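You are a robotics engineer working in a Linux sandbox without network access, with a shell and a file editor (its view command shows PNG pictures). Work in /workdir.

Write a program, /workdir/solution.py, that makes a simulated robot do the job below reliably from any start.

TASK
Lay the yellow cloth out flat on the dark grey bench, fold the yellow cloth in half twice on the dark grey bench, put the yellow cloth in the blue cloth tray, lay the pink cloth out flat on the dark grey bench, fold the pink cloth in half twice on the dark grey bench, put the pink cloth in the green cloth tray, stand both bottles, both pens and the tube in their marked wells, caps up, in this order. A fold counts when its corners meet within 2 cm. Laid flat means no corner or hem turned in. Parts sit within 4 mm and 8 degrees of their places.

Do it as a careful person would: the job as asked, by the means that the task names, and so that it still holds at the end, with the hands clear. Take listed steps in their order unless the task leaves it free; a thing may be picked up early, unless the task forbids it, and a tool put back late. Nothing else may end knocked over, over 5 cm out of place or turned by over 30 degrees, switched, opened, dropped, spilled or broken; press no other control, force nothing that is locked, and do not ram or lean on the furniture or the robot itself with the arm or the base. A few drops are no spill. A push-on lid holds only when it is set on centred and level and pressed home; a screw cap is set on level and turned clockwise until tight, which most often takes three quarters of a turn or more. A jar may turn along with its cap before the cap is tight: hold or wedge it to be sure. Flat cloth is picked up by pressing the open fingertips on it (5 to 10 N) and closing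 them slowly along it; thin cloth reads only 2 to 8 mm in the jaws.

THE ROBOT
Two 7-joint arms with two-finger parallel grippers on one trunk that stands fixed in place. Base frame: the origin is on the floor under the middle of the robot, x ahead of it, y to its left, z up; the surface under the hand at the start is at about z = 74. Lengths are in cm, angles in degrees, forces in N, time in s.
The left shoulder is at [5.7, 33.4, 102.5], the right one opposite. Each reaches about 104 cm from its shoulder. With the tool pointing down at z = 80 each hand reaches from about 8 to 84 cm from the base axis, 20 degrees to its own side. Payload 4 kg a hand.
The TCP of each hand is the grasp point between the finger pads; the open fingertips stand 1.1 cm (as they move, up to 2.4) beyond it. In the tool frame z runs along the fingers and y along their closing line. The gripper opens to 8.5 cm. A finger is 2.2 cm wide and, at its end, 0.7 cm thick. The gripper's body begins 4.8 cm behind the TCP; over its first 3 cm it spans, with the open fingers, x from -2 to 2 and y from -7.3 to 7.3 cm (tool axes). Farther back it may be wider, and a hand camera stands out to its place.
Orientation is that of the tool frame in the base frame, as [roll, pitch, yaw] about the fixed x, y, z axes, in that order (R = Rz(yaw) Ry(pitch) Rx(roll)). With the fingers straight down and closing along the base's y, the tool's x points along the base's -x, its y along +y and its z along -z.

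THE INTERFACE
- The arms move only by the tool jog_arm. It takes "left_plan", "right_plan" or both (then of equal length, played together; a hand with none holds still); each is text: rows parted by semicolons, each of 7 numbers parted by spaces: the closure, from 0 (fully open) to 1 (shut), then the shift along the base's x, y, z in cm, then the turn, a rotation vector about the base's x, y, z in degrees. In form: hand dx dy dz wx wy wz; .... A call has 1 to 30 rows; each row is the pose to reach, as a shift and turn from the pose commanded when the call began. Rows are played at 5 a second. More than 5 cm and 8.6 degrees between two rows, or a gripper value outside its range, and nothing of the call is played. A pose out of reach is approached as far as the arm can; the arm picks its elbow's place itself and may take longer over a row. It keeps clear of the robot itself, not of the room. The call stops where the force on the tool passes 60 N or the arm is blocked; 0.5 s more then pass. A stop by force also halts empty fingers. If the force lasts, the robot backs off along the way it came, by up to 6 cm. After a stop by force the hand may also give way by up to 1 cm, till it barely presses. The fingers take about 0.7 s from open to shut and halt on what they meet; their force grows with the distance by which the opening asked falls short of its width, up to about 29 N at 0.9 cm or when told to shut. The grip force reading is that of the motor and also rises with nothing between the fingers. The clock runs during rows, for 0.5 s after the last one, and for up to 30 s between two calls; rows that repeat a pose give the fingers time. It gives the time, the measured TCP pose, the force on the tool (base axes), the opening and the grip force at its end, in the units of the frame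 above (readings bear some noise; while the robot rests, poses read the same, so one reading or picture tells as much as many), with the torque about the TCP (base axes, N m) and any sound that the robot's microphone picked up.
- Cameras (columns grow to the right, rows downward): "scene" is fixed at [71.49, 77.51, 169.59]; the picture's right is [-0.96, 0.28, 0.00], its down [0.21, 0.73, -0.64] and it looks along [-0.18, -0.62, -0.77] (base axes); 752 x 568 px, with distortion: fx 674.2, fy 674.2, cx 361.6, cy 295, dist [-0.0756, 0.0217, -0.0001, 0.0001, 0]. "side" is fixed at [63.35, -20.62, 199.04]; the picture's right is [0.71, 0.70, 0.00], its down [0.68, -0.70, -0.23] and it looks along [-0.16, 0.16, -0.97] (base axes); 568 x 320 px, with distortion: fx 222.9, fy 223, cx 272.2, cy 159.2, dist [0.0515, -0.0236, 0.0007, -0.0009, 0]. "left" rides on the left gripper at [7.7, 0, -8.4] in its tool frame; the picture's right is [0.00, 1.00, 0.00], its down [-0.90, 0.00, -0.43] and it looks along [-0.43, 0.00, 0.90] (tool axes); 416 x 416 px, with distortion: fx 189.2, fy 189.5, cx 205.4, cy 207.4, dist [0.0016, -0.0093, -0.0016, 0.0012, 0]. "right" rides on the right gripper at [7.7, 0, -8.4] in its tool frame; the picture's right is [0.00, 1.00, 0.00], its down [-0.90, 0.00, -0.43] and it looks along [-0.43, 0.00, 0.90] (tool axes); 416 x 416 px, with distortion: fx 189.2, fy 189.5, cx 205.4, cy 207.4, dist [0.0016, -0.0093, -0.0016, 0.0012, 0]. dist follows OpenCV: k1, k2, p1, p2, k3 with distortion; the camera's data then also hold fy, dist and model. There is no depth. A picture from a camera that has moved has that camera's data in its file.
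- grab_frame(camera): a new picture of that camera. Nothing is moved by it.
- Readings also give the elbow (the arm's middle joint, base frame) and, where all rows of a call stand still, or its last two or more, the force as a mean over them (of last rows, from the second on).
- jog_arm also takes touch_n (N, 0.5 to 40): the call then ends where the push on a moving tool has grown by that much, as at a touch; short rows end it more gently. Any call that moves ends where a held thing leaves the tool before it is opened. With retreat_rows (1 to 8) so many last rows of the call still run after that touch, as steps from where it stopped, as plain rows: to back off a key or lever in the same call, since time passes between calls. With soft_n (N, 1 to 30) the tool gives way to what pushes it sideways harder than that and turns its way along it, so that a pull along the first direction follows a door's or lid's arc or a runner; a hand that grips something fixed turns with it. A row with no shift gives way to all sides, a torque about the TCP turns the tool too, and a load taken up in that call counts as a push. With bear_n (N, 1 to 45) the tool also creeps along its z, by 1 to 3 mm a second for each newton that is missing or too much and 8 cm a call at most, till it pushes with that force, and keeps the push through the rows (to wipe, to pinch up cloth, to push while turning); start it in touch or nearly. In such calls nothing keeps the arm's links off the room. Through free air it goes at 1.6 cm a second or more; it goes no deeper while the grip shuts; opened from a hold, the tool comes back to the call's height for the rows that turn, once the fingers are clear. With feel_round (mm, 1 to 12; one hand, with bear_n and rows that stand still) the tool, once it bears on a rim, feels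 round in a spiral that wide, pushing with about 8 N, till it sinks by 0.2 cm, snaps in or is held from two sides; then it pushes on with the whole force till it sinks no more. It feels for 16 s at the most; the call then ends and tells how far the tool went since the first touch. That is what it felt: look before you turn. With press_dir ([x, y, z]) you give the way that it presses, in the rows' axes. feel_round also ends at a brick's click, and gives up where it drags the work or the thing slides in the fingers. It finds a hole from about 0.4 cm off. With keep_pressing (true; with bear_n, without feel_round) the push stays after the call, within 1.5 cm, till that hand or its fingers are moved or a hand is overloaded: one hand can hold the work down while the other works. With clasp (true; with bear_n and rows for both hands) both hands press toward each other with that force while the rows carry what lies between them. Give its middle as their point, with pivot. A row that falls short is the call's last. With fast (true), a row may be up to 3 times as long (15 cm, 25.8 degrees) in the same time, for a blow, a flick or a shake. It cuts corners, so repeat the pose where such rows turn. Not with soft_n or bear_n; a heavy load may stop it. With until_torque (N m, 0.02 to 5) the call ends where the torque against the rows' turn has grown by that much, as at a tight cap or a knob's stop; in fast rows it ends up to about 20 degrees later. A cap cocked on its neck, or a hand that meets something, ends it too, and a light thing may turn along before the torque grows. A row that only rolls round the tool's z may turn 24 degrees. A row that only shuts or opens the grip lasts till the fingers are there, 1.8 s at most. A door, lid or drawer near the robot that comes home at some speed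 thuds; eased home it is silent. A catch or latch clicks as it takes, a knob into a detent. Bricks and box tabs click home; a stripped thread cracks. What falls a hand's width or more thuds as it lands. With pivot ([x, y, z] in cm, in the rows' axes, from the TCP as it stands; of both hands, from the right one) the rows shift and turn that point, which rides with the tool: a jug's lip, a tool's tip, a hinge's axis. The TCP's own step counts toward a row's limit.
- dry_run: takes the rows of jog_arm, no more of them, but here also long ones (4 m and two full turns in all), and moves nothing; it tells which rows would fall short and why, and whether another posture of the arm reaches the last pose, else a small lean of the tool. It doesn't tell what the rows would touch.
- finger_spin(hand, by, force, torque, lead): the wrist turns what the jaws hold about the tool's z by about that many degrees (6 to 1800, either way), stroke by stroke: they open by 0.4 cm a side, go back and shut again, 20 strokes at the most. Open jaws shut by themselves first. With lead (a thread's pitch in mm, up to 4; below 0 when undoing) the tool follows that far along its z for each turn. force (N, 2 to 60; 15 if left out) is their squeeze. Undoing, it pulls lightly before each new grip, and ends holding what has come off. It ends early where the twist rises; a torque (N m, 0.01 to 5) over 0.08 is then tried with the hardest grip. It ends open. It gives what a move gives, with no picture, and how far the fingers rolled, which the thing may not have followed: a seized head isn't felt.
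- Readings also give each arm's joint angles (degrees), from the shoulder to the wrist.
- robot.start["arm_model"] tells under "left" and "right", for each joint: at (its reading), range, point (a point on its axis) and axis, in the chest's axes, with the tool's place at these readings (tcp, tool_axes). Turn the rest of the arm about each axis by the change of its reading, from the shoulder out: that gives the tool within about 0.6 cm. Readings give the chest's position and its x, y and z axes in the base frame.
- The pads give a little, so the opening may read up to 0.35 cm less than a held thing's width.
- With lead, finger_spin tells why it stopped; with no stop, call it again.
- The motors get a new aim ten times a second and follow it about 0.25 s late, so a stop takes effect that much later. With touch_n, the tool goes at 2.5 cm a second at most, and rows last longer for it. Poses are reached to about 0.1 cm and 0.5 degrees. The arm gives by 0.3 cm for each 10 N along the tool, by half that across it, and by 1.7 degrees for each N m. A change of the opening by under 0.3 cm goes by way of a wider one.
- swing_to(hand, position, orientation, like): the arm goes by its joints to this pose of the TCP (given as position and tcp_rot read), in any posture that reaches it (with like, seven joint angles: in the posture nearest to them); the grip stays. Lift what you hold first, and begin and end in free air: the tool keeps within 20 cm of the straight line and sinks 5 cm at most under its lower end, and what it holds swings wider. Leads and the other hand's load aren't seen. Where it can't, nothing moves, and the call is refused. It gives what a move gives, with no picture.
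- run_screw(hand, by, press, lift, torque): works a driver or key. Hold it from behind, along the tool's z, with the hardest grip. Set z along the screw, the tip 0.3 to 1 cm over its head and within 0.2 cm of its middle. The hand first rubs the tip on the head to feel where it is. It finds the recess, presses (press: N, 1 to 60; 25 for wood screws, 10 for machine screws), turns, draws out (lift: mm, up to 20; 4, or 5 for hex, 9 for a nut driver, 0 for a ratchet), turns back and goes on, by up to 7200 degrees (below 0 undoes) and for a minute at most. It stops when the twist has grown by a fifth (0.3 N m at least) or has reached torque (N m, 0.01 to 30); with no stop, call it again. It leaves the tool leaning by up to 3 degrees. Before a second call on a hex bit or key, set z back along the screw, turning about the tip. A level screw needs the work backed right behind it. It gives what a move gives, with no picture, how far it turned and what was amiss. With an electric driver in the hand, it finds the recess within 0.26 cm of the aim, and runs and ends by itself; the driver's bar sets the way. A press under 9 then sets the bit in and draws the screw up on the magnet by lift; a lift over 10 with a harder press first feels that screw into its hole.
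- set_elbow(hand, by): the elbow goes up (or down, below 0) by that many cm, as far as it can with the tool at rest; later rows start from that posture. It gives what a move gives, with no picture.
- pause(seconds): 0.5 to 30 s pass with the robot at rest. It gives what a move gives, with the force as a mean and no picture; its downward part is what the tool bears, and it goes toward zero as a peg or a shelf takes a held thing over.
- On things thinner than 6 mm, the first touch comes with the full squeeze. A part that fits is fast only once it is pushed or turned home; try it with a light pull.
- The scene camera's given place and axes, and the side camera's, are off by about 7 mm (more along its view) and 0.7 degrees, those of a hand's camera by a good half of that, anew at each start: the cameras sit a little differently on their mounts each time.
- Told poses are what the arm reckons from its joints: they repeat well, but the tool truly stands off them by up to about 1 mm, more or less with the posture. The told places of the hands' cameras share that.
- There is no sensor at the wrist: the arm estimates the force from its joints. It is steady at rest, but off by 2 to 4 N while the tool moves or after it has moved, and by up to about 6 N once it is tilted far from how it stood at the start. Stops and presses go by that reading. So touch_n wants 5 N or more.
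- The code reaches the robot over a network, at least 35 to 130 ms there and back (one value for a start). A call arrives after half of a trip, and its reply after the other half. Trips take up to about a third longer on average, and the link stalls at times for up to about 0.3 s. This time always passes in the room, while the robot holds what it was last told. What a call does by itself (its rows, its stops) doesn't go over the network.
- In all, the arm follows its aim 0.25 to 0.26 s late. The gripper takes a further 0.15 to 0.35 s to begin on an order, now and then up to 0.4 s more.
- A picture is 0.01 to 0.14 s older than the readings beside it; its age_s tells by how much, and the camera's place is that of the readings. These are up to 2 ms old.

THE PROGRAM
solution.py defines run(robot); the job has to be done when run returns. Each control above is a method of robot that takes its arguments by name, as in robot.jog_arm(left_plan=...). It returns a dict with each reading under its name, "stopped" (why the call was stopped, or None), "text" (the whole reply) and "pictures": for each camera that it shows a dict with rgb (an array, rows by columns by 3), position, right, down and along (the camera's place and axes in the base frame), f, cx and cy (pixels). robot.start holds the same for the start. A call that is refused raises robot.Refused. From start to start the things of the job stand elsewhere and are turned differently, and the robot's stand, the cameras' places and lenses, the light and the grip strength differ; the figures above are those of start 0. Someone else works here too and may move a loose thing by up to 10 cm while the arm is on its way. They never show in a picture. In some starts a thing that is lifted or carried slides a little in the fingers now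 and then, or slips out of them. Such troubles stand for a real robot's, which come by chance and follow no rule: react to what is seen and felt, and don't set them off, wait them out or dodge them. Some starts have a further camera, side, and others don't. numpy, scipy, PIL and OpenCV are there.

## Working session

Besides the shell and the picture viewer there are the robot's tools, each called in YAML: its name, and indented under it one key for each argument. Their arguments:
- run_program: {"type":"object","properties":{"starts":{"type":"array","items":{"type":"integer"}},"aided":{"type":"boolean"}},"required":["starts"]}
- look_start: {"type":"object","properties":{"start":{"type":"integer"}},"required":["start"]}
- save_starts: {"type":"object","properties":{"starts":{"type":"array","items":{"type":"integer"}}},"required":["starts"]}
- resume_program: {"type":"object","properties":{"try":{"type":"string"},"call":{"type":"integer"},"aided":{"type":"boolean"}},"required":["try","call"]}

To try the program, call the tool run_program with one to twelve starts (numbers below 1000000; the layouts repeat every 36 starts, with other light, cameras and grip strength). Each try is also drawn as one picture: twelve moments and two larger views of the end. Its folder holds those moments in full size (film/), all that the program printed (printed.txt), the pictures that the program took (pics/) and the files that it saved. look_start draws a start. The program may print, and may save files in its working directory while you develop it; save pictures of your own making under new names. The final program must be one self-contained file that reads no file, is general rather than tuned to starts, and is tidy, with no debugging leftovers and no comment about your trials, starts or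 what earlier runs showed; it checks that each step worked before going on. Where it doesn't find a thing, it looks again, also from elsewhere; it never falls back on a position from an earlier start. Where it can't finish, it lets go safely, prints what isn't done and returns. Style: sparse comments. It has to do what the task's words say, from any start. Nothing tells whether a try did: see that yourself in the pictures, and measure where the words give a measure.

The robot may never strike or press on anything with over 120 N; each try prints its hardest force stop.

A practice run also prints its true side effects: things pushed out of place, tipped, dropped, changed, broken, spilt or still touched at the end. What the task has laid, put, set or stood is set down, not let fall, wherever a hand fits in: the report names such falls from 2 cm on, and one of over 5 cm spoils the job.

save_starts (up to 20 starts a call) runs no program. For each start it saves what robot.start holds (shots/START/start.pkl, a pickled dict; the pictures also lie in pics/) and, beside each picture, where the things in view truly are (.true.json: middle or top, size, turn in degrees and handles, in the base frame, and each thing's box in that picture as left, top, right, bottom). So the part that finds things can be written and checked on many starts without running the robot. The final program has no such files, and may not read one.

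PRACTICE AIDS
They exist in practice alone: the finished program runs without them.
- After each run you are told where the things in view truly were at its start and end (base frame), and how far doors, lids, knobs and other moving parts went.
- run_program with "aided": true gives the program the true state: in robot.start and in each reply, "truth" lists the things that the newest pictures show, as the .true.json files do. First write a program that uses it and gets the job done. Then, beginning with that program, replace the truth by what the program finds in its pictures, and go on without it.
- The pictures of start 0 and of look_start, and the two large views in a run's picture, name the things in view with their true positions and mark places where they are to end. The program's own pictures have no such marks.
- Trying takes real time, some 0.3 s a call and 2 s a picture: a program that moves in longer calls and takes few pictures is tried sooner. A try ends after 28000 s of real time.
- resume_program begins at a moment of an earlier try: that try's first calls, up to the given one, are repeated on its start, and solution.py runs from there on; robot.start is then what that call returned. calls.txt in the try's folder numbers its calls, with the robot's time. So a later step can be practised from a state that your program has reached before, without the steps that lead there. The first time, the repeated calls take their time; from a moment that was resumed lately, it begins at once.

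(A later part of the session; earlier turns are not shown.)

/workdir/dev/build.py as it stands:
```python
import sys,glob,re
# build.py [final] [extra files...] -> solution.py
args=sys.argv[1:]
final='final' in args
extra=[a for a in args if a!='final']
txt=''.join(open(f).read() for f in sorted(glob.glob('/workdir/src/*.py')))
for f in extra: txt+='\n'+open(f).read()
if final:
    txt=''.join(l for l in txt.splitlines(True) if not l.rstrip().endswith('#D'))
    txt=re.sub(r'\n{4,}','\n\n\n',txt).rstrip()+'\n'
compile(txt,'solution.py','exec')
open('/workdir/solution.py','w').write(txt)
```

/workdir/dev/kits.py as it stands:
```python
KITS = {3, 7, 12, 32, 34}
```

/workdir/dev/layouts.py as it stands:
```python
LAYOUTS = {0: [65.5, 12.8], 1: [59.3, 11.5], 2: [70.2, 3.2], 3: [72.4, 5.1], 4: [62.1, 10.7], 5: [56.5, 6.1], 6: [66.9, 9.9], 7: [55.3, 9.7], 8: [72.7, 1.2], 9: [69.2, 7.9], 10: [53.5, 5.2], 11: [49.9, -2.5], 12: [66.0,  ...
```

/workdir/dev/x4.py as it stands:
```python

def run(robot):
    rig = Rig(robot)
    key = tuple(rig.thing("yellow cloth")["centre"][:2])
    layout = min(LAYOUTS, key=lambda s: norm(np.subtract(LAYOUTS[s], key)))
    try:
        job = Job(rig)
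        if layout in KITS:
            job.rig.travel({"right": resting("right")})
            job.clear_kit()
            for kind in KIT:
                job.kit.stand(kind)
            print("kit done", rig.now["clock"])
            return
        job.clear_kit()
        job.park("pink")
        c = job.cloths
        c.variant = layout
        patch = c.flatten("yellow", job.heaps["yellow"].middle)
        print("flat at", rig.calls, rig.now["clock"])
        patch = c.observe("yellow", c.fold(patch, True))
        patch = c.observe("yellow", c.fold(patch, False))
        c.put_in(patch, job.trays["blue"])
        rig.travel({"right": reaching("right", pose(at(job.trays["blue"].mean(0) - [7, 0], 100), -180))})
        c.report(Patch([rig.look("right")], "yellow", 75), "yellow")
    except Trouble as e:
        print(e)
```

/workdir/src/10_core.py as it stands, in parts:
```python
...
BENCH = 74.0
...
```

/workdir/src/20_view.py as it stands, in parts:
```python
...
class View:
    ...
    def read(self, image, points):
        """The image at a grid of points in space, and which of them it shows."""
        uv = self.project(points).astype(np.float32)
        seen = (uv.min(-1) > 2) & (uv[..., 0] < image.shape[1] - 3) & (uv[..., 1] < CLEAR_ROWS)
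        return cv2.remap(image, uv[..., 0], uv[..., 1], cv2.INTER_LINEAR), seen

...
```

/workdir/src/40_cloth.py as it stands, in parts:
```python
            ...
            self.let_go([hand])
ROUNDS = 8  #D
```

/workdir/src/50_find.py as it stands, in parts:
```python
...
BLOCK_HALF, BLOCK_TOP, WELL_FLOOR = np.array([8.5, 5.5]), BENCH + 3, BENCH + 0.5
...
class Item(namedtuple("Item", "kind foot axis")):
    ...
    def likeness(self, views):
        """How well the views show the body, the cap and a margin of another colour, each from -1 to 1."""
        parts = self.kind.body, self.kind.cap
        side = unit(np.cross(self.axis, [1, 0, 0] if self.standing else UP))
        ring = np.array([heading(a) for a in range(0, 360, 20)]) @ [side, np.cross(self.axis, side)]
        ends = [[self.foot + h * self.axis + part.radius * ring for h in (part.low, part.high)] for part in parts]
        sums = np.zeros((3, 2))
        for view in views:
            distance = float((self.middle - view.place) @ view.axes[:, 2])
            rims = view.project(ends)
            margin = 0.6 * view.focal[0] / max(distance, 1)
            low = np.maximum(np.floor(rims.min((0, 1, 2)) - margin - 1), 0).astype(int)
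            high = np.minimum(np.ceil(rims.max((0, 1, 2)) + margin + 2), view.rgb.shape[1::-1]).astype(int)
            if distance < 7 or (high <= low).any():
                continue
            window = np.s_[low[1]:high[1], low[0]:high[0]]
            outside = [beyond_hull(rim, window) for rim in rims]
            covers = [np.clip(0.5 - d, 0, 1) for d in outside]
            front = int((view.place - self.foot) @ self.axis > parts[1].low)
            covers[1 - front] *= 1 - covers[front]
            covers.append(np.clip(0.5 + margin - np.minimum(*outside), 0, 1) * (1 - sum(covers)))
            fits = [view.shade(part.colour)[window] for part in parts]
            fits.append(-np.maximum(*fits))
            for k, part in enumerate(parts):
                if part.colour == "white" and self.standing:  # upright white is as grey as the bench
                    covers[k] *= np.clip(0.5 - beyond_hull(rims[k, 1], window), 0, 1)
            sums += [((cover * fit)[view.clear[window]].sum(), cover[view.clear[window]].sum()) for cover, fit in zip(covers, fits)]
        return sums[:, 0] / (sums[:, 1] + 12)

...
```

```bash
cd /workdir && python3 - <<'E'
import re
p='src/50_find.py'; s=open(p).read()
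s=s.replace("""        ends = [[self.foot + h * self.axis + part.radius * ring for h in (part.low, part.high)] for part in parts]
""","""        sunk = (BLOCK_TOP - WELL_FLOOR) * (self.standing and self.foot[2] > BENCH + 0.3)
        ends = [[self.foot + max(h, sunk) * self.axis + part.radius * ring for h in (part.low, part.high)] for part in parts]
""")
s=s.replace("""            fits.append(-np.maximum(*fits))
""","""            fits.append(-np.max([fit for fit, part in zip(fits, parts) if not (sunk and part.colour == "white")], axis=0))
""")
open(p,'w').write(s)
E
python3 dev/build.py dev/layouts.py dev/kits.py dev/x4.py; for n in 12 3; do (timeout 280 python3 dev/mock.py $n 2>&1 | tail -30; grep -v '^#' v/log.txt | grep -E 'GRIP|STANDS|ASIDE|dry'| cut -c1-140 | tail -60); done
```

```text
  released swab tube [36.28  4.6  73.9 ] [ 0. -0.  1.]
  released alcohol bottle [63.45 24.8  74.3 ] [ 0. -0.  1.]
  released cleaner bottle [69.03 24.35 74.25] [ 0. -0.  1.]
  released flux pen [65.74 19.45 74.27] [ 0. -0.  1.]
  released oil pen [71.45 18.96 74.26] [ 0. -0.  1.]
  released swab tube [74.44 23.83 74.2 ] [0. 0. 1.]
kit done 139.39999999999992
done clock 139 real 8
ASIDE swab tube [46.41, -1.29, 74.0] [36.3, 4.6, 74.0]
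GRIP swab tube [150.0, 0.0, 150.0, 0.0] tried 0
GRIP alcohol bottle [150.0, 0.0, 150.0, 0.0] tried 0
STANDS alcohol bottle 0.94 [0.89, 0.94, 0.98] [0.06, -0.04, 0.0] TRUE [[44.6, 6.4, 78.7], 0]
GRIP cleaner bottle [150.0, 0.0, 150.0, 0.0] tried 0
STANDS cleaner bottle 0.85 [0.79, 0.96, 0.79] [-0.04, -0.01, 0.0] TRUE [[54.5, 23.6, 78.7], 0]
GRIP flux pen [102.98, 20.0, 195.0, -70.0] tried 0
STANDS flux pen 0.8 [0.89, 0.79, 0.7] [0.04, 0.02, 0.0] TRUE [[43.3, 19.3, 74.8], 90]
GRIP oil pen [89.91, 10.0, 240.0, -80.0] tried 0
STANDS oil pen 0.81 [0.92, 0.82, 0.69] [-0.05, 0.05, 0.0] TRUE [[38.2, 24.7, 74.8], 90]
GRIP swab tube [180.0, -10.0, 210.0, -10.0] tried 0
STANDS swab tube 0 None None TRUE [[46.4, -1.3, 78.1], 0]
STANDS swab tube 0.81 [0.84, 0.96, 0.62] [0.05, -0.12, 0.0] TRUE [[46.4, -1.3, 78.1], 0]
  released alcohol bottle [72.47 30.57 74.3 ] [-0.  0.  1.]
  released cleaner bottle [77.17 27.52 74.25] [-0.  0.  1.]
  released flux pen [71.96 24.77 74.27] [ 0. -0.  1.]
  released oil pen [76.79 21.64 74.27] [ 0. -0.  1.]
  released swab tube [81.77 24.55 74.3 ] [ 0. -0.  1.]
kit done 125.89999999999992
done clock 126 real 7
GRIP alcohol bottle [150.0, 0.0, 150.0, 0.0] tried 0
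STANDS alcohol bottle 0.94 [0.89, 0.94, 0.98] [0.04, -0.07, 0.0] TRUE [[45.9, 13.7, 78.7], 0]
GRIP cleaner bottle [150.0, -10.0, 150.0, -10.0] tried 0
STANDS cleaner bottle 0.85 [0.81, 0.96, 0.78] [-0.06, -0.01, 0.0] TRUE [[53.4, 30.3, 78.7], 0]
GRIP flux pen [101.79, 20.0, 180.0, -70.0] tried 0
STANDS flux pen 0.8 [0.91, 0.77, 0.71] [0.04, 0.02, 0.0] TRUE [[59.4, 35.8, 74.8], 90]
GRIP oil pen [97.94, 10.0, 210.0, -80.0] tried 0
STANDS oil pen 0.81 [0.91, 0.82, 0.7] [-0.04, 0.05, 0.0] TRUE [[53.2, 19.7, 74.8], 90]
GRIP swab tube [90.0, -40.0, 135.0, -40.0] tried 0
STANDS swab tube 0 None None TRUE [[38.3, 20.8, 78.1], 0]
STANDS swab tube 0.81 [0.82, 0.96, 0.64] [0.05, -0.12, 0.0] TRUE [[38.3, 20.8, 78.1], 0]
```

```bash
cd /workdir && echo 'KITS = {3, 7, 12, 32, 34, 8}' > dev/kits.py && sed -i 's/^ROUNDS = 8/ROUNDS = 6/' src/40_cloth.py && python3 dev/build.py dev/layouts.py dev/kits.py dev/x4.py
```

```text
(no output)
```

run_program:
  starts: [1,4,5,11,14,16,23,29,30]
  aided: true

```text
start 1: the program ran to its end; ended at 344 s after 111 calls; force stops 0; side effects: none; picture: runs/036_start1/film.png
truly, at the start (base frame, cm): yellow cloth middle [59.3, 11.5, 75.8], its own corners [[49.8, 13.5, 74.1], [53.0, 6.2, 74.1], [65.7, 11.9, 74.1], [58.2, 19.6, 74.1]], 31% lying open; dark grey bench top [58.8, 2.0, 74.0], turned -90.0 degrees; blue cloth tray top [59.3, -29.5, 74.4], turned -90.0 degrees; pink cloth middle [59.9, -9.4, 75.6], its own corners [[51.3, -13.9, 74.1], [58.2, -11.3, 74.1], [70.6, -13.4, 74.1], [59.1, -13.7, 74.9]], 30% lying open; green cloth tray top [36.8, -29.5, 74.4], turned -90.0 degrees; kit block middle [58.5, 33.6, 75.5], turned -76.0 degrees; alcohol bottle middle [47.9, 48.0, 78.7], turned 178.0 degrees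; cleaner bottle middle [31.6, 20.6, 78.7], turned 7.0 degrees; swab tube middle [40.6, 38.6, 78.1], turned -144.0 degrees; flux pen middle [46.7, 26.4, 74.8], turned -9.0 degrees; oil pen middle [31.5, 34.1, 74.8], turned 36.0 degrees; green cloth tray middle [36.8, -29.5, 75.2], turned -90.0 degrees; blue cloth tray middle [59.3, -29.5, 75.2], turned -90.0 degrees
truly, at the end (base frame, cm): yellow cloth middle [41.6, -1.4, 74.6], its own corners [[54.4, -15.5, 74.1], [29.2, -13.4, 74.1], [32.1, 12.3, 74.1], [55.0, 11.9, 74.1]], 86% lying open; dark grey bench top [58.8, 2.0, 74.0], turned -90.0 degrees; blue cloth tray top [59.3, -29.5, 74.4], turned -90.0 degrees; pink cloth middle [80.1, 0.2, 76.4], its own corners [[78.6, -1.7, 74.2], [79.2, 14.5, 74.1], [79.7, -2.4, 74.3], [81.4, -14.5, 74.1]], 34% lying open; green cloth tray top [36.8, -29.5, 74.4], turned -90.0 degrees; kit block middle [58.5, 33.6, 75.5], turned -76.0 degrees; alcohol bottle middle [47.9, 48.0, 78.7], turned 178.0 degrees; cleaner bottle middle [31.6, 20.6, 78.7], turned 7.0 degrees; swab tube middle [40.6, 38.6, 78.1], turned -144.0 degrees; flux pen middle [46.7, 26.4, 74.8], turned -9.0 degrees; oil pen middle [31.5, 34.1, 74.8], turned 36.0 degrees; green cloth tray middle [36.8, -29.5, 75.2], turned -90.0 degrees; blue cloth tray middle [59.3, -29.5, 75.2], turned -90.0 degrees
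the yellow cloth would not lie flat

start 4: the program ran to its end; ended at 331 s after 113 calls; force stops 0; side effects: none; picture: runs/036_start4/film.png
truly, at the start (base frame, cm): yellow cloth middle [62.1, 10.7, 75.9], its own corners [[54.1, 14.6, 74.1], [54.3, 6.1, 74.1], [70.7, 10.0, 74.1], [62.2, 18.2, 74.3]], 29% lying open; dark grey bench top [63.8, 2.0, 74.0], turned -90.0 degrees; blue cloth tray top [64.3, -29.5, 74.4], turned -90.0 degrees; pink cloth middle [69.4, -9.5, 75.8], its own corners [[59.9, -13.2, 74.1], [67.1, -10.2, 74.1], [81.9, -12.4, 74.1], [66.7, -13.5, 77.4]], 28% lying open; green cloth tray top [41.8, -29.5, 74.4], turned -90.0 degrees; kit block middle [65.4, 35.5, 75.5], turned -100.0 degrees; alcohol bottle middle [52.5, 34.1, 78.7], turned -89.0 degrees; cleaner bottle middle [28.8, 45.3, 78.7], turned -130.0 degrees; swab tube middle [34.9, 43.2, 78.1], turned 22.0 degrees; flux pen middle [45.4, 37.5, 74.8], turned 23.0 degrees; oil pen middle [36.6, 33.6, 74.8], turned -3.0 degrees; green cloth tray middle [41.8, -29.5, 75.2], turned -90.0 degrees; blue cloth tray middle [64.3, -29.5, 75.2], turned -90.0 degrees
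truly, at the end (base frame, cm): yellow cloth middle [45.5, -1.4, 74.3], its own corners [[59.6, 11.3, 74.1], [33.9, 12.7, 74.4], [32.8, -14.7, 74.1], [56.9, -16.2, 74.2]], 92% lying open; dark grey bench top [63.8, 2.0, 74.0], turned -90.0 degrees; blue cloth tray top [64.3, -29.5, 74.4], turned -90.0 degrees; pink cloth middle [82.7, 0.8, 75.6], its own corners [[78.7, -1.6, 74.1], [90.5, 11.4, 74.3], [81.7, -6.1, 74.1], [78.8, -13.2, 74.1]], 32% lying open; green cloth tray top [41.8, -29.5, 74.4], turned -90.0 degrees; kit block middle [65.4, 35.5, 75.5], turned -100.0 degrees; alcohol bottle middle [52.5, 34.1, 78.7], turned -89.0 degrees; cleaner bottle middle [28.8, 45.3, 78.7], turned -130.0 degrees; swab tube middle [34.9, 43.2, 78.1], turned 22.0 degrees; flux pen middle [45.4, 37.5, 74.8], turned 23.0 degrees; oil pen middle [36.6, 33.6, 74.8], turned -3.0 degrees; green cloth tray middle [41.8, -29.5, 75.2], turned -90.0 degrees; blue cloth tray middle [64.3, -29.5, 75.2], turned -90.0 degrees
the yellow cloth would not lie flat

start 5: the program ran to its end; ended at 265 s after 101 calls; force stops 0; side effects: none; picture: runs/036_start5/film.png
truly, at the start (base frame, cm): yellow cloth middle [56.5, 6.1, 75.9], its own corners [[48.1, 11.0, 74.1], [52.8, 3.3, 74.1], [64.8, 7.2, 74.1], [57.0, 13.1, 74.4]], 30% lying open; dark grey bench top [58.8, -3.0, 74.0], turned -90.0 degrees; blue cloth tray top [59.3, -34.5, 74.4], turned -90.0 degrees; pink cloth middle [59.5, -12.9, 75.6], its own corners [[49.5, -17.2, 74.1], [56.6, -14.5, 74.1], [69.3, -20.6, 74.1], [59.6, -17.4, 75.1]], 31% lying open; green cloth tray top [36.8, -34.5, 74.4], turned -90.0 degrees; kit block middle [61.2, 26.8, 75.5], turned -175.0 degrees; alcohol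 bottle middle [49.9, 44.7, 78.7], turned -121.0 degrees; cleaner bottle middle [41.3, 38.4, 78.7], turned 79.0 degrees; swab tube middle [43.0, 31.4, 78.1], turned 76.0 degrees; flux pen middle [37.6, 26.9, 74.8], turned 3.0 degrees; oil pen middle [33.1, 31.9, 74.8], turned -7.0 degrees; blue cloth tray middle [59.3, -34.5, 75.2], turned -90.0 degrees; green cloth tray middle [36.8, -34.5, 75.2], turned -90.0 degrees; black plug middle [50.4, 56.3, 74.6], turned -90.0 degrees
truly, at the end (base frame, cm): yellow cloth middle [43.6, -6.1, 74.2], its own corners [[31.9, 7.2, 74.1], [34.3, -19.0, 75.0], [56.0, -19.8, 74.1], [56.0, 7.3, 74.4]], 84% lying open; dark grey bench top [58.8, -3.0, 74.0], turned -90.0 degrees; blue cloth tray top [59.3, -34.5, 74.4], turned -90.0 degrees; pink cloth middle [80.3, -6.7, 75.7], its own corners [[76.2, -10.5, 74.1], [77.6, -9.4, 74.1], [82.0, 1.1, 74.1], [81.3, 1.7, 76.7]], 25% lying open; green cloth tray top [36.8, -34.5, 74.4], turned -90.0 degrees; kit block middle [61.2, 26.8, 75.5], turned -175.0 degrees; alcohol bottle middle [49.9, 44.7, 78.7], turned -121.0 degrees; cleaner bottle middle [41.3, 38.4, 78.7], turned 79.0 degrees; swab tube middle [43.0, 31.4, 78.1], turned 76.0 degrees; flux pen middle [37.6, 26.9, 74.8], turned 3.0 degrees; oil pen middle [33.1, 31.9, 74.8], turned -7.0 degrees; green cloth tray middle [36.8, -34.5, 75.2], turned -90.0 degrees; blue cloth tray middle [59.3, -34.5, 75.2], turned -90.0 degrees
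the yellow cloth would not lie flat

start 11: the program ran to its end; ended at 301 s after 103 calls; force stops 0; side effects: none; picture: runs/036_start11/film.png
truly, at the start (base frame, cm): yellow cloth middle [49.9, -2.5, 75.6], its own corners [[41.0, -1.1, 74.1], [40.2, -8.1, 74.1], [59.0, -1.0, 74.1], [50.1, 5.5, 74.3]], 33% lying open; dark grey bench top [53.8, -13.0, 74.0], turned -90.0 degrees; blue cloth tray top [54.3, -44.5, 74.4], turned -90.0 degrees; pink cloth middle [59.2, -23.6, 75.6], its own corners [[50.3, -27.5, 74.1], [57.6, -25.3, 74.1], [68.2, -31.3, 74.1], [58.5, -27.3, 74.6]], 30% lying open; green cloth tray top [31.8, -44.5, 74.4], turned -90.0 degrees; kit block middle [64.9, 12.8, 75.5], turned 171.0 degrees; alcohol bottle middle [45.9, 26.8, 78.7], turned -109.0 degrees; cleaner bottle middle [27.2, 7.2, 78.7], turned 147.0 degrees; swab tube middle [51.0, 14.4, 78.1], turned -132.0 degrees; flux pen middle [39.1, 9.7, 74.8], turned 26.0 degrees; oil pen middle [26.5, 19.0, 74.8], turned 2.0 degrees; green cloth tray middle [31.8, -44.5, 75.2], turned -90.0 degrees; blue cloth tray middle [54.3, -44.5, 75.2], turned -90.0 degrees
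truly, at the end (base frame, cm): yellow cloth middle [51.4, -15.7, 74.3], its own corners [[60.4, -30.5, 74.4], [62.2, -3.3, 74.4], [41.6, -0.4, 74.1], [37.2, -26.7, 74.1]], 81% lying open; dark grey bench top [53.8, -13.0, 74.0], turned -90.0 degrees; blue cloth tray top [54.3, -44.5, 74.4], turned -90.0 degrees; pink cloth middle [78.9, -15.2, 75.5], its own corners [[74.2, -16.8, 74.1], [74.7, -2.3, 74.1], [76.0, -15.9, 74.1], [79.9, -29.1, 74.1]], 42% lying open; green cloth tray top [31.8, -44.5, 74.4], turned -90.0 degrees; kit block middle [64.9, 12.8, 75.5], turned 171.0 degrees; alcohol bottle middle [45.9, 26.8, 78.7], turned -109.0 degrees; cleaner bottle middle [27.2, 7.2, 78.7], turned 147.0 degrees; swab tube middle [51.0, 14.4, 78.1], turned -132.0 degrees; flux pen middle [39.1, 9.7, 74.8], turned 26.0 degrees; oil pen middle [26.5, 19.0, 74.8], turned 2.0 degrees; blue cloth tray middle [54.3, -44.5, 75.2], turned -90.0 degrees; green cloth tray middle [31.8, -44.5, 75.2], turned -90.0 degrees
the yellow cloth would not lie flat

start 14: the program ran to its end; ended at 308 s after 106 calls; force stops 0; side effects: none; picture: runs/036_start14/film.png
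truly, at the start (base frame, cm): yellow cloth middle [65.8, 1.6, 76.2], its own corners [[58.0, 3.4, 74.1], [57.9, -3.9, 75.9], [74.0, 4.2, 74.1], [64.3, 8.7, 75.5]], 27% lying open; dark grey bench top [63.8, -13.0, 74.0], turned -90.0 degrees; blue cloth tray top [64.3, -44.5, 74.4], turned -90.0 degrees; pink cloth middle [59.2, -22.8, 75.7], its own corners [[50.9, -27.9, 74.1], [57.3, -25.2, 74.1], [68.0, -30.5, 74.2], [59.1, -28.5, 76.1]], 31% lying open; green cloth tray top [41.8, -44.5, 74.4], turned -90.0 degrees; kit block middle [67.9, 18.1, 75.5], turned -92.0 degrees; alcohol bottle middle [54.3, 12.8, 78.7], turned -88.0 degrees; cleaner bottle middle [48.2, 12.6, 78.7], turned 167.0 degrees; swab tube middle [53.1, 25.2, 78.1], turned 168.0 degrees; flux pen middle [41.8, 18.6, 74.8], turned 10.0 degrees; oil pen middle [34.8, 24.6, 74.8], turned 23.0 degrees; green cloth tray middle [41.8, -44.5, 75.2], turned -90.0 degrees; blue cloth tray middle [64.3, -44.5, 75.2], turned -90.0 degrees
truly, at the end (base frame, cm): yellow cloth middle [42.7, -16.8, 74.4], its own corners [[55.5, -3.3, 74.1], [37.2, -5.7, 74.1], [30.5, -29.9, 74.1], [53.6, -30.5, 74.4]], 78% lying open; dark grey bench top [63.8, -13.0, 74.0], turned -90.0 degrees; blue cloth tray top [64.3, -44.5, 74.4], turned -90.0 degrees; pink cloth middle [82.5, -16.8, 75.9], its own corners [[75.5, -17.3, 74.1], [88.0, -7.5, 74.1], [80.1, -12.6, 74.1], [83.1, -29.0, 74.2]], 32% lying open; green cloth tray top [41.8, -44.5, 74.4], turned -90.0 degrees; kit block middle [67.9, 18.1, 75.5], turned -92.0 degrees; alcohol bottle middle [54.3, 12.8, 78.7], turned -88.0 degrees; cleaner bottle middle [48.2, 12.6, 78.7], turned 167.0 degrees; swab tube middle [53.1, 25.2, 78.1], turned 168.0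 degrees; flux pen middle [41.8, 18.6, 74.8], turned 10.0 degrees; oil pen middle [34.8, 24.6, 74.8], turned 23.0 degrees; green cloth tray middle [41.8, -44.5, 75.2], turned -90.0 degrees; blue cloth tray middle [64.3, -44.5, 75.2], turned -90.0 degrees
the yellow cloth would not lie flat

start 16: the program ran to its end; ended at 293 s after 99 calls; force stops 0; side effects: none; picture: runs/036_start16/film.png
truly, at the start (base frame, cm): yellow cloth middle [59.6, 4.9, 75.9], its own corners [[51.7, 7.8, 74.1], [50.9, 0.5, 75.1], [69.0, 3.5, 74.1], [60.3, 12.8, 74.4]], 32% lying open; dark grey bench top [58.8, -3.0, 74.0], turned -90.0 degrees; blue cloth tray top [59.3, -34.5, 74.4], turned -90.0 degrees; pink cloth middle [59.8, -13.4, 75.8], its own corners [[50.8, -16.3, 74.1], [58.0, -14.4, 74.1], [68.8, -20.2, 74.1], [55.9, -16.5, 77.0]], 27% lying open; green cloth tray top [36.8, -34.5, 74.4], turned -90.0 degrees; kit block middle [63.0, 26.2, 75.5], turned -52.0 degrees; alcohol bottle middle [43.0, 30.9, 78.7], turned 66.0 degrees; cleaner bottle middle [35.5, 40.6, 78.7], turned -43.0 degrees; swab tube middle [44.2, 17.9, 78.1], turned -108.0 degrees; flux pen middle [36.2, 29.5, 74.8], turned -3.0 degrees; oil pen middle [27.1, 31.5, 74.8], turned -6.0 degrees; blue cloth tray middle [59.3, -34.5, 75.2], turned -90.0 degrees; green cloth tray middle [36.8, -34.5, 75.2], turned -90.0 degrees; black plug middle [50.4, 56.3, 74.6], turned -90.0 degrees; black test lead middle [37.1, 59.5, 74.3]; black plug middle [50.4, 62.7, 74.6], turned -90.0 degrees
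truly, at the end (base frame, cm): yellow cloth middle [50.6, -10.7, 74.9], its own corners [[62.3, -23.2, 74.1], [60.0, 0.3, 74.1], [38.2, -2.1, 74.1], [40.3, -14.9, 74.1]], 65% lying open; dark grey bench top [58.8, -3.0, 74.0], turned -90.0 degrees; blue cloth tray top [59.3, -34.5, 74.4], turned -90.0 degrees; pink cloth middle [79.6, -11.5, 76.0], its own corners [[71.9, -11.3, 74.1], [78.6, -5.1, 74.1], [84.0, -15.6, 74.1], [79.0, -15.2, 74.3]], 22% lying open; green cloth tray top [36.8, -34.5, 74.4], turned -90.0 degrees; kit block middle [63.0, 26.2, 75.5], turned -52.0 degrees; alcohol bottle middle [43.0, 30.9, 78.7], turned 66.0 degrees; cleaner bottle middle [35.5, 40.6, 78.7], turned -43.0 degrees; swab tube middle [44.2, 17.9, 78.1], turned -108.0 degrees; flux pen middle [36.2, 29.5, 74.8], turned -3.0 degrees; oil pen middle [27.1, 31.5, 74.8], turned -6.0 degrees; green cloth tray middle [36.8, -34.5, 75.2], turned -90.0 degrees; blue cloth tray middle [59.3, -34.5, 75.2], turned -90.0 degrees
the yellow cloth would not lie flat

start 23: the program ran to its end; ended at 276 s after 106 calls; force stops 0; side effects: none; picture: runs/036_start23/film.png
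truly, at the start (base frame, cm): yellow cloth middle [68.6, -0.1, 75.9], its own corners [[60.3, 2.9, 74.1], [59.8, -4.6, 74.4], [75.9, -0.2, 74.1], [68.4, 7.8, 74.3]], 29% lying open; dark grey bench top [68.8, -8.0, 74.0], turned -90.0 degrees; blue cloth tray top [69.3, -39.5, 74.4], turned -90.0 degrees; pink cloth middle [73.2, -18.4, 75.6], its own corners [[64.7, -23.0, 74.1], [71.8, -20.4, 74.1], [81.7, -26.6, 74.1], [73.3, -20.7, 75.6]], 32% lying open; green cloth tray top [46.8, -39.5, 74.4], turned -90.0 degrees; kit block middle [71.1, 17.2, 75.5], turned -176.0 degrees; alcohol bottle middle [55.7, 13.9, 78.7], turned 171.0 degrees; cleaner bottle middle [49.8, 14.0, 78.7], turned 54.0 degrees; swab tube middle [74.9, 36.0, 78.1], turned 152.0 degrees; flux pen middle [51.5, 25.8, 74.8], turned -15.0 degrees; oil pen middle [39.0, 28.0, 74.8], turned 18.0 degrees; green cloth tray middle [46.8, -39.5, 75.2], turned -90.0 degrees; blue cloth tray middle [69.3, -39.5, 75.2], turned -90.0 degrees
truly, at the end (base frame, cm): yellow cloth middle [54.4, -12.1, 74.3], its own corners [[65.4, -25.5, 74.1], [41.5, -25.4, 74.1], [42.1, 1.7, 74.1], [65.3, 1.2, 74.1]], 84% lying open; dark grey bench top [68.8, -8.0, 74.0], turned -90.0 degrees; blue cloth tray top [69.3, -39.5, 74.4], turned -90.0 degrees; pink cloth middle [87.8, -10.9, 75.9], its own corners [[78.9, -8.3, 74.1], [94.7, 1.7, 74.1], [81.9, -11.5, 74.1], [85.2, -22.5, 74.1]], 36% lying open; green cloth tray top [46.8, -39.5, 74.4], turned -90.0 degrees; kit block middle [71.1, 17.2, 75.5], turned -176.0 degrees; alcohol bottle middle [55.7, 13.9, 78.7], turned 171.0 degrees; cleaner bottle middle [49.8, 14.0, 78.7], turned 54.0 degrees; swab tube middle [74.9, 36.0, 78.1], turned 152.0 degrees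; flux pen middle [51.5, 25.8, 74.8], turned -15.0 degrees; oil pen middle [39.0, 28.0, 74.8], turned 18.0 degrees; green cloth tray middle [46.8, -39.5, 75.2], turned -90.0 degrees; blue cloth tray middle [69.3, -39.5, 75.2], turned -90.0 degrees
the yellow cloth would not lie flat

start 29: the program ran to its end; ended at 323 s after 116 calls; force stops 0; side effects: none; picture: runs/036_start29/film.png
truly, at the start (base frame, cm): yellow cloth middle [73.0, 18.5, 75.8], its own corners [[64.5, 23.2, 74.1], [67.2, 13.7, 74.2], [79.7, 17.1, 74.1], [75.3, 26.6, 74.3]], 32% lying open; dark grey bench top [68.8, 7.0, 74.0], turned -90.0 degrees; blue cloth tray top [69.3, -24.5, 74.4], turned -90.0 degrees; pink cloth middle [69.1, -3.2, 75.8], its own corners [[59.3, -6.3, 74.1], [66.7, -3.4, 74.1], [81.8, -9.8, 74.1], [67.9, -5.3, 76.1]], 31% lying open; green cloth tray top [46.8, -24.5, 74.4], turned -90.0 degrees; kit block middle [72.7, 40.1, 75.5], turned -119.0 degrees; alcohol bottle middle [40.2, 50.1, 78.7], turned -50.0 degrees; cleaner bottle middle [58.5, 38.4, 78.7], turned -172.0 degrees; swab tube middle [58.2, 30.7, 78.1], turned 19.0 degrees; flux pen middle [48.3, 43.4, 74.8], turned 13.0 degrees; oil pen middle [40.4, 29.1, 74.8], turned -32.0 degrees; green cloth tray middle [46.8, -24.5, 75.2], turned -90.0 degrees; blue cloth tray middle [69.3, -24.5, 75.2], turned -90.0 degrees; black plug middle [60.3, 66.3, 74.6], turned -90.0 degrees
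truly, at the end (base frame, cm): yellow cloth middle [51.6, 2.0, 74.6], its own corners [[39.3, 16.6, 74.1], [37.2, -10.1, 74.4], [63.3, -12.5, 74.1], [66.2, 14.4, 74.2]], 95% lying open; dark grey bench top [68.8, 7.0, 74.0], turned -90.0 degrees; blue cloth tray top [69.3, -24.5, 74.4], turned -90.0 degrees; pink cloth middle [54.7, -7.8, 75.0], its own corners [[57.8, -20.1, 74.6], [59.7, -5.2, 74.1], [65.3, 0.9, 74.1], [39.5, -6.8, 74.2]], 41% lying open; green cloth tray top [46.8, -24.5, 74.4], turned -90.0 degrees; kit block middle [72.7, 40.1, 75.5], turned -119.0 degrees; alcohol bottle middle [40.2, 50.1, 78.7], turned -50.0 degrees; cleaner bottle middle [58.5, 38.4, 78.7], turned -172.0 degrees; swab tube middle [58.2, 30.7, 78.1], turned 19.0 degrees; flux pen middle [48.3, 43.4, 74.8], turned 13.0 degrees; oil pen middle [40.4, 29.1, 74.8], turned -32.0 degrees; green cloth tray middle [46.8, -24.5, 75.2], turned -90.0 degrees; blue cloth tray middle [69.3, -24.5, 75.2], turned -90.0 degrees
the yellow cloth would not lie flat

start 30: the program ran to its end; ended at 353 s after 105 calls; force stops 0; side effects: none; picture: runs/036_start30/film.png
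truly, at the start (base frame, cm): yellow cloth middle [49.6, 6.7, 75.8], its own corners [[40.7, 9.8, 74.1], [44.0, 1.8, 74.6], [58.8, 5.6, 74.1], [53.0, 15.0, 74.7]], 32% lying open; dark grey bench top [53.8, -3.0, 74.0], turned -90.0 degrees; blue cloth tray top [54.3, -34.5, 74.4], turned -90.0 degrees; pink cloth middle [62.5, -10.6, 75.6], its own corners [[54.1, -15.2, 74.1], [60.9, -12.6, 74.1], [69.5, -19.3, 74.1], [60.9, -14.0, 74.6]], 31% lying open; green cloth tray top [31.8, -34.5, 74.4], turned -90.0 degrees; kit block middle [61.5, 25.7, 75.5], turned 133.0 degrees; alcohol bottle middle [44.2, 42.6, 78.7], turned 176.0 degrees; cleaner bottle middle [32.6, 15.5, 78.7], turned 98.0 degrees; swab tube middle [41.0, 26.2, 78.1], turned -32.0 degrees; flux pen middle [34.0, 25.6, 74.8], turned 2.0 degrees; oil pen middle [27.6, 33.7, 74.8], turned 18.0 degrees; blue cloth tray middle [54.3, -34.5, 75.2], turned -90.0 degrees; green cloth tray middle [31.8, -34.5, 75.2], turned -90.0 degrees; tissue box middle [83.3, -27.0, 76.7], turned -91.0 degrees
truly, at the end (base frame, cm): yellow cloth middle [54.4, -7.6, 74.8], its own corners [[43.6, 5.9, 74.3], [58.4, 5.5, 76.2], [54.7, -21.0, 75.2], [44.5, -17.6, 74.1]], 59% lying open; dark grey bench top [53.8, -3.0, 74.0], turned -90.0 degrees; blue cloth tray top [54.3, -34.5, 74.4], turned -90.0 degrees; pink cloth middle [80.9, -4.5, 75.7], its own corners [[76.4, -4.7, 74.2], [83.3, 9.8, 74.1], [75.3, -7.3, 74.2], [77.7, -16.2, 74.2]], 36% lying open; green cloth tray top [31.8, -34.5, 74.4], turned -90.0 degrees; kit block middle [61.5, 25.7, 75.5], turned 133.0 degrees; alcohol bottle middle [44.2, 42.6, 78.7], turned 176.0 degrees; cleaner bottle middle [32.6, 15.5, 78.7], turned 98.0 degrees;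 swab tube middle [41.0, 26.2, 78.1], turned -32.0 degrees; flux pen middle [34.0, 25.6, 74.8], turned 2.0 degrees; oil pen middle [27.6, 33.7, 74.8], turned 18.0 degrees; blue cloth tray middle [54.3, -34.5, 75.2], turned -90.0 degrees; green cloth tray middle [31.8, -34.5, 75.2], turned -90.0 degrees
the yellow cloth would not lie flat
```

run_program:
  starts: [3,7,12,32,34,8]
  aided: true

```text
start 3: the program ran to its end; ended at 124 s after 72 calls; force stops 0; side effects: none; picture: runs/037_start3/film.png
truly, at the start (base frame, cm): yellow cloth middle [72.4, 5.1, 75.9], its own corners [[64.2, 9.8, 74.1], [66.2, 0.5, 74.4], [80.1, 4.9, 74.2], [72.9, 12.6, 74.6]], 30% lying open; dark grey bench top [68.8, -3.0, 74.0], turned -90.0 degrees; blue cloth tray top [69.3, -34.5, 74.4], turned -90.0 degrees; pink cloth middle [74.0, -11.5, 75.8], its own corners [[65.5, -16.7, 74.1], [72.8, -13.8, 74.1], [86.0, -13.6, 74.1], [73.5, -16.3, 76.3]], 30% lying open; green cloth tray top [46.8, -34.5, 74.4], turned -90.0 degrees; kit block middle [75.6, 25.5, 75.5], turned -33.0 degrees; alcohol bottle middle [45.9, 13.7, 78.7], turned 42.0 degrees; cleaner bottle middle [53.4, 30.3, 78.7], turned 96.0 degrees; swab tube middle [38.3, 20.8, 78.1], turned 47.0 degrees; flux pen middle [59.4, 35.8, 74.8], turned 12.0 degrees; oil pen middle [53.2, 19.7, 74.8], turned 8.0 degrees; green cloth tray middle [46.8, -34.5, 75.2], turned -90.0 degrees; blue cloth tray middle [69.3, -34.5, 75.2], turned -90.0 degrees
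truly, at the end (base frame, cm): yellow cloth middle [72.4, 5.1, 75.9], its own corners [[64.2, 9.8, 74.1], [66.2, 0.5, 74.4], [80.1, 4.9, 74.2], [72.9, 12.6, 74.6]], 30% lying open; dark grey bench top [68.8, -3.0, 74.0], turned -90.0 degrees; blue cloth tray top [69.3, -34.5, 74.4], turned -90.0 degrees; pink cloth middle [74.0, -11.5, 75.8], its own corners [[65.5, -16.7, 74.1], [72.8, -13.8, 74.1], [86.0, -13.6, 74.1], [73.5, -16.3, 76.3]], 30% lying open; green cloth tray top [46.8, -34.5, 74.4], turned -90.0 degrees; kit block middle [75.6, 25.5, 75.5], turned -33.0 degrees; alcohol bottle middle [72.5, 30.4, 79.2], turned 43.0 degrees; cleaner bottle middle [77.2, 27.5, 79.2], turned 96.0 degrees; swab tube middle [38.3, 20.8, 78.1], turned 47.0 degrees; flux pen middle [72.0, 24.7, 80.7], turned 9.0 degrees; oil pen middle [53.2, 19.7, 74.8], turned 8.0 degrees; green cloth tray middle [46.8, -34.5, 75.2], turned -90.0 degrees; blue cloth tray middle [69.3, -34.5, 75.2], turned -90.0 degrees
the flux pen was not found

start 7: the program ran to its end; ended at 125 s after 72 calls; force stops 0; side effects: none; picture: runs/037_start7/film.png
truly, at the start (base frame, cm): yellow cloth middle [55.3, 9.7, 76.0], its own corners [[48.7, 14.7, 74.4], [53.5, 5.9, 74.1], [64.6, 13.9, 74.1], [52.1, 16.9, 76.2]], 27% lying open; dark grey bench top [58.8, -3.0, 74.0], turned -90.0 degrees; blue cloth tray top [59.3, -34.5, 74.4], turned -90.0 degrees; pink cloth middle [61.3, -13.6, 75.6], its own corners [[52.6, -17.3, 74.1], [59.6, -15.8, 74.1], [70.9, -19.2, 74.1], [60.3, -15.1, 74.3]], 31% lying open; green cloth tray top [36.8, -34.5, 74.4], turned -90.0 degrees; kit block middle [72.2, 30.4, 75.5], turned -15.0 degrees; alcohol bottle middle [43.0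, 37.4, 78.7], turned 168.0 degrees; cleaner bottle middle [50.5, 16.1, 78.7], turned 69.0 degrees; swab tube middle [44.4, 19.9, 78.1], turned 42.0 degrees; flux pen middle [36.7, 33.9, 74.8], turned 11.0 degrees; oil pen middle [29.6, 17.4, 74.8], turned 32.0 degrees; blue cloth tray middle [59.3, -34.5, 75.2], turned -90.0 degrees; green cloth tray middle [36.8, -34.5, 75.2], turned -90.0 degrees
truly, at the end (base frame, cm): yellow cloth middle [55.4, 9.7, 76.0], its own corners [[49.1, 15.2, 74.2], [53.5, 5.9, 74.1], [64.7, 13.8, 74.1], [52.0, 16.9, 75.8]], 27% lying open; dark grey bench top [58.8, -3.0, 74.0], turned -90.0 degrees; blue cloth tray top [59.3, -34.5, 74.4], turned -90.0 degrees; pink cloth middle [61.3, -13.6, 75.6], its own corners [[52.6, -17.3, 74.1], [59.6, -15.8, 74.1], [70.9, -19.2, 74.1], [60.3, -15.1, 74.3]], 31% lying open; green cloth tray top [36.8, -34.5, 74.4], turned -90.0 degrees; kit block middle [72.2, 30.4, 75.5], turned -15.0 degrees; alcohol bottle middle [67.8, 34.2, 79.2], turned 168.0 degrees; cleaner bottle middle [73.2, 32.8, 79.2], turned 69.0 degrees; swab tube middle [44.4, 19.9, 78.1], turned 42.0 degrees; flux pen middle [68.9, 28.5, 80.7], turned 25.0 degrees; oil pen middle [29.6, 17.4, 74.8], turned 32.0 degrees; green cloth tray middle [36.8, -34.5, 75.2], turned -90.0 degrees; blue cloth tray middle [59.3, -34.5, 75.2], turned -90.0 degrees
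the flux pen was not found

start 12: the program ran to its end; ended at 131 s after 79 calls; force stops 0; side effects: none; picture: runs/037_start12/film.png
truly, at the start (base frame, cm): yellow cloth middle [66.0, -1.6, 75.9], its own corners [[56.6, 0.0, 74.1], [63.9, -7.2, 74.1], [71.3, 2.6, 74.1], [63.7, 6.5, 74.2]], 31% lying open; dark grey bench top [58.8, -13.0, 74.0], turned -90.0 degrees; blue cloth tray top [59.3, -44.5, 74.4], turned -90.0 degrees; pink cloth middle [64.2, -21.2, 75.7], its own corners [[53.8, -22.5, 74.1], [62.8, -22.6, 74.1], [72.2, -30.1, 74.3], [63.6, -24.1, 75.0]], 30% lying open; green cloth tray top [36.8, -44.5, 74.4], turned -90.0 degrees; kit block middle [68.6, 21.8, 75.5], turned -5.0 degrees; alcohol bottle middle [44.6, 6.4, 78.7], turned 11.0 degrees; cleaner bottle middle [54.5, 23.6, 78.7], turned 74.0 degrees; swab tube middle [46.4, -1.3, 78.1], turned 65.0 degrees; flux pen middle [43.3, 19.3, 74.8], turned 13.0 degrees; oil pen middle [38.2, 24.7, 74.8], turned 0.0 degrees; blue cloth tray middle [59.3, -44.5, 75.2], turned -90.0 degrees; green cloth tray middle [36.8, -44.5, 75.2], turned -90.0 degrees
truly, at the end (base frame, cm): yellow cloth middle [66.0, -1.6, 75.9], its own corners [[56.6, 0.0, 74.1], [63.9, -7.2, 74.1], [71.3, 2.6, 74.1], [63.7, 6.5, 74.2]], 31% lying open; dark grey bench top [58.8, -13.0, 74.0], turned -90.0 degrees; blue cloth tray top [59.3, -44.5, 74.4], turned -90.0 degrees; pink cloth middle [64.2, -21.2, 75.7], its own corners [[53.8, -22.5, 74.1], [62.8, -22.6, 74.1], [72.2, -30.1, 74.3], [63.6, -24.1, 75.0]], 30% lying open; green cloth tray top [36.8, -44.5, 74.4], turned -90.0 degrees; kit block middle [68.6, 21.8, 75.5], turned -5.0 degrees; alcohol bottle middle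 [63.6, 24.7, 79.2], turned 11.0 degrees; cleaner bottle middle [69.2, 24.2, 79.2], turned 74.0 degrees; swab tube middle [53.2, 7.8, 78.1], turned 65.0 degrees; flux pen middle [65.9, 19.4, 80.7], turned 23.0 degrees; oil pen middle [38.2, 24.7, 74.8], turned 0.0 degrees; green cloth tray middle [36.8, -44.5, 75.2], turned -90.0 degrees; black plug middle [50.4, 46.3, 74.6], turned -90.0 degrees; right test fixture middle [64.6, 54.5, 80.6], turned -90.0 degrees; black plug middle [50.4, 52.7, 74.6], turned -90.0 degrees; blue cloth tray middle [59.3, -44.5, 75.2], turned -90.0 degrees
the hand has no way to take the flux pen

start 32: the program ran to its end; ended at 156 s after 96 calls; force stops 0; side effects: none; picture: runs/037_start32/film.png
truly, at the start (base frame, cm): yellow cloth middle [58.4, 5.9, 75.9], its own corners [[49.2, 8.4, 74.1], [52.1, 0.6, 74.1], [65.8, 5.8, 74.3], [59.0, 13.5, 74.6]], 31% lying open; dark grey bench top [53.8, -3.0, 74.0], turned -90.0 degrees; blue cloth tray top [54.3, -34.5, 74.4], turned -90.0 degrees; pink cloth middle [60.3, -13.0, 75.8], its own corners [[52.0, -18.8, 74.1], [58.8, -15.1, 74.1], [72.8, -15.5, 74.1], [58.9, -14.9, 76.3]], 30% lying open; green cloth tray top [31.8, -34.5, 74.4], turned -90.0 degrees; kit block middle [51.0, 32.0, 75.5], turned -90.0 degrees; alcohol bottle middle [40.6, 6.7, 78.7], turned 111.0 degrees; cleaner bottle middle [28.6, 6.1, 78.7], turned -37.0 degrees; swab tube middle [31.4, 41.8, 78.1], turned -25.0 degrees; flux pen middle [21.2, 20.5, 74.8], turned 1.0 degrees; oil pen middle [26.3, 30.7, 74.8], turned 13.0 degrees; blue cloth tray middle [54.3, -34.5, 75.2], turned -90.0 degrees; green cloth tray middle [31.8, -34.5, 75.2], turned -90.0 degrees; black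 plug middle [45.4, 56.3, 74.6], turned -90.0 degrees; tissue box middle [83.3, -27.0, 76.7], turned -91.0 degrees
truly, at the end (base frame, cm): yellow cloth middle [58.4, 5.9, 75.9], its own corners [[49.2, 8.4, 74.1], [52.1, 0.6, 74.1], [65.8, 5.8, 74.3], [59.0, 13.5, 74.6]], 31% lying open; dark grey bench top [53.8, -3.0, 74.0], turned -90.0 degrees; blue cloth tray top [54.3, -34.5, 74.4], turned -90.0 degrees; pink cloth middle [60.3, -13.0, 75.8], its own corners [[52.0, -18.8, 74.1], [58.8, -15.1, 74.1], [72.8, -15.5, 74.1], [58.9, -14.9, 76.3]], 30% lying open; green cloth tray top [31.8, -34.5, 74.4], turned -90.0 degrees; kit block middle [51.0, 32.0, 75.5], turned -90.0 degrees; alcohol bottle middle [53.7, 37.2, 79.2], turned 110.0 degrees; cleaner bottle middle [53.6, 31.8, 79.2], turned -38.0 degrees; swab tube middle [31.4, 41.8, 78.1], turned -25.0 degrees; flux pen middle [48.3, 34.7, 80.7], turned -52.0 degrees; oil pen middle [26.3, 30.7, 74.8], turned 13.0 degrees; green cloth tray middle [31.8, -34.5, 75.2], turned -90.0 degrees; blue cloth tray middle [54.3, -34.5, 75.2], turned -90.0 degrees
the flux pen was not found

start 34: the program ran to its end; ended at 120 s after 72 calls; force stops 0; side effects: none; picture: runs/037_start34/film.png
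truly, at the start (base frame, cm): yellow cloth middle [59.2, 10.5, 75.8], its own corners [[50.9, 12.9, 74.1], [49.5, 6.3, 75.8], [67.9, 9.1, 74.1], [59.7, 18.7, 74.1]], 31% lying open; dark grey bench top [53.8, -3.0, 74.0], turned -90.0 degrees; blue cloth tray top [54.3, -34.5, 74.4], turned -90.0 degrees; pink cloth middle [62.3, -13.7, 75.8], its own corners [[54.3, -17.3, 74.1], [61.4, -15.0, 74.1], [69.0, -23.2, 74.1], [58.8, -17.5, 76.3]], 29% lying open; green cloth tray top [31.8, -34.5, 74.4], turned -90.0 degrees; kit block middle [44.7, 44.8, 75.5], turned -94.0 degrees; alcohol bottle middle [41.7, 19.7, 78.7], turned 107.0 degrees; cleaner bottle middle [41.5, 29.5, 78.7], turned -179.0 degrees; swab tube middle [30.1, 15.4, 78.1], turned 115.0 degrees; flux pen middle [32.1, 30.8, 74.8], turned 11.0 degrees; oil pen middle [23.2, 23.3, 74.8], turned -6.0 degrees; black plug middle [45.4, 56.3, 74.6], turned -90.0 degrees; blue cloth tray middle [54.3, -34.5, 75.2], turned -90.0 degrees; green cloth tray middle [31.8, -34.5, 75.2], turned -90.0 degrees
truly, at the end (base frame, cm): yellow cloth middle [59.2, 10.5, 75.8], its own corners [[50.9, 12.9, 74.1], [49.5, 6.3, 75.8], [67.9, 9.1, 74.1], [59.7, 18.7, 74.1]], 31% lying open; dark grey bench top [53.8, -3.0, 74.0], turned -90.0 degrees; blue cloth tray top [54.3, -34.5, 74.4], turned -90.0 degrees; pink cloth middle [62.3, -13.7, 75.8], its own corners [[54.3, -17.3, 74.1], [61.4, -15.0, 74.1], [69.0, -23.2, 74.1], [58.8, -17.5, 76.3]], 29% lying open; green cloth tray top [31.8, -34.5, 74.4], turned -90.0 degrees; kit block middle [44.7, 44.8, 75.5], turned -94.0 degrees; alcohol bottle middle [47.8, 49.9, 79.2], turned 107.0 degrees; cleaner bottle middle [47.3, 44.3, 79.2], turned -179.0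 degrees; swab tube middle [30.1, 15.4, 78.1], turned 115.0 degrees; flux pen middle [42.3, 47.8, 80.7], turned -51.0 degrees; oil pen middle [23.2, 23.3, 74.8], turned -6.0 degrees; green cloth tray middle [31.8, -34.5, 75.2], turned -90.0 degrees; blue cloth tray middle [54.3, -34.5, 75.2], turned -90.0 degrees
the flux pen was not found

start 8: the program ran to its end; ended at 89 s after 54 calls; force stops 0; side effects: none; picture: runs/037_start8/film.png
truly, at the start (base frame, cm): yellow cloth middle [72.7, 1.2, 76.0], its own corners [[64.4, 4.4, 74.1], [70.1, -2.5, 74.1], [79.4, 3.2, 74.1], [72.3, 8.1, 75.3]], 30% lying open; dark grey bench top [63.8, -8.0, 74.0], turned -90.0 degrees; blue cloth tray top [64.3, -39.5, 74.4], turned -90.0 degrees; pink cloth middle [64.7, -21.2, 75.3], its own corners [[54.9, -24.2, 74.1], [67.2, -29.3, 74.6], [78.5, -24.4, 74.1], [66.4, -25.8, 74.1]], 34% lying open; green cloth tray top [41.8, -39.5, 74.4], turned -90.0 degrees; kit block middle [69.3, 22.4, 75.5], turned 69.0 degrees; alcohol bottle middle [31.5, 23.5, 78.7], turned -11.0 degrees; cleaner bottle middle [44.8, 1.8, 78.7], turned -17.0 degrees; swab tube middle [38.6, 36.0, 78.1], turned 178.0 degrees; flux pen middle [46.2, 28.0, 74.8], turned 31.0 degrees; oil pen middle [47.0, 13.2, 74.8], turned -16.0 degrees; green cloth tray middle [41.8, -39.5, 75.2], turned -90.0 degrees; blue cloth tray middle [64.3, -39.5, 75.2], turned -90.0 degrees
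truly, at the end (base frame, cm): yellow cloth middle [72.7, 1.2, 76.0], its own corners [[64.4, 4.4, 74.1], [70.1, -2.5, 74.1], [79.4, 3.2, 74.1], [72.3, 8.1, 75.3]], 30% lying open; dark grey bench top [63.8, -8.0, 74.0], turned -90.0 degrees; blue cloth tray top [64.3, -39.5, 74.4], turned -90.0 degrees; pink cloth middle [64.7, -21.2, 75.3], its own corners [[54.9, -24.2, 74.1], [67.2, -29.3, 74.6], [78.5, -24.4, 74.1], [66.4, -25.8, 74.1]], 34% lying open; green cloth tray top [41.8, -39.5, 74.4], turned -90.0 degrees; kit block middle [69.3, 22.4, 75.5], turned 69.0 degrees; alcohol bottle middle [65.0, 18.1, 79.2], turned -11.0 degrees; cleaner bottle middle [66.9, 23.4, 79.2], turned -16.0 degrees; swab tube middle [38.6, 36.0, 78.1], turned 178.0 degrees; flux pen middle [46.2, 28.0, 74.8], turned 31.0 degrees; oil pen middle [47.0, 13.2, 74.8], turned -16.0 degrees; green cloth tray middle [41.8, -39.5, 75.2], turned -90.0 degrees; black plug middle [55.4, 51.3, 74.6], turned -90.0 degrees; right test fixture middle [69.6, 59.5, 80.6], turned -90.0 degrees; black plug middle [55.4, 57.7, 74.6], turned -90.0 degrees; blue cloth tray middle [64.3, -39.5, 75.2], turned -90.0 degrees
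the hand has no way to take the flux pen
```

```bash
cd /workdir; for d in runs/036_* runs/037_*; do echo $d $(stat -c '%y' $d/solution.py $d/log.txt $d/film.png | cut -c12-19); done
```

```text
runs/036_start1 00:12:59 00:33:36 00:00:00
runs/036_start11 00:13:00 00:28:53 00:00:00
runs/036_start14 00:13:56 00:30:14 00:00:00
runs/036_start16 00:13:00 00:29:16 00:00:00
runs/036_start23 00:13:55 00:28:39 00:00:00
runs/036_start29 00:13:52 00:35:39 00:00:00
runs/036_start30 00:13:00 00:36:03 00:00:00
runs/036_start4 00:12:57 00:33:08 00:00:00
runs/036_start5 00:13:00 00:27:09 00:00:00
runs/037_start12 00:38:48 00:42:57 00:00:00
runs/037_start3 00:38:51 00:42:51 00:00:00
runs/037_start32 00:38:44 00:43:38 00:00:00
runs/037_start34 00:38:50 00:42:50 00:00:00
runs/037_start7 00:38:49 00:42:58 00:00:00
runs/037_start8 00:38:45 00:41:38 00:00:00
```

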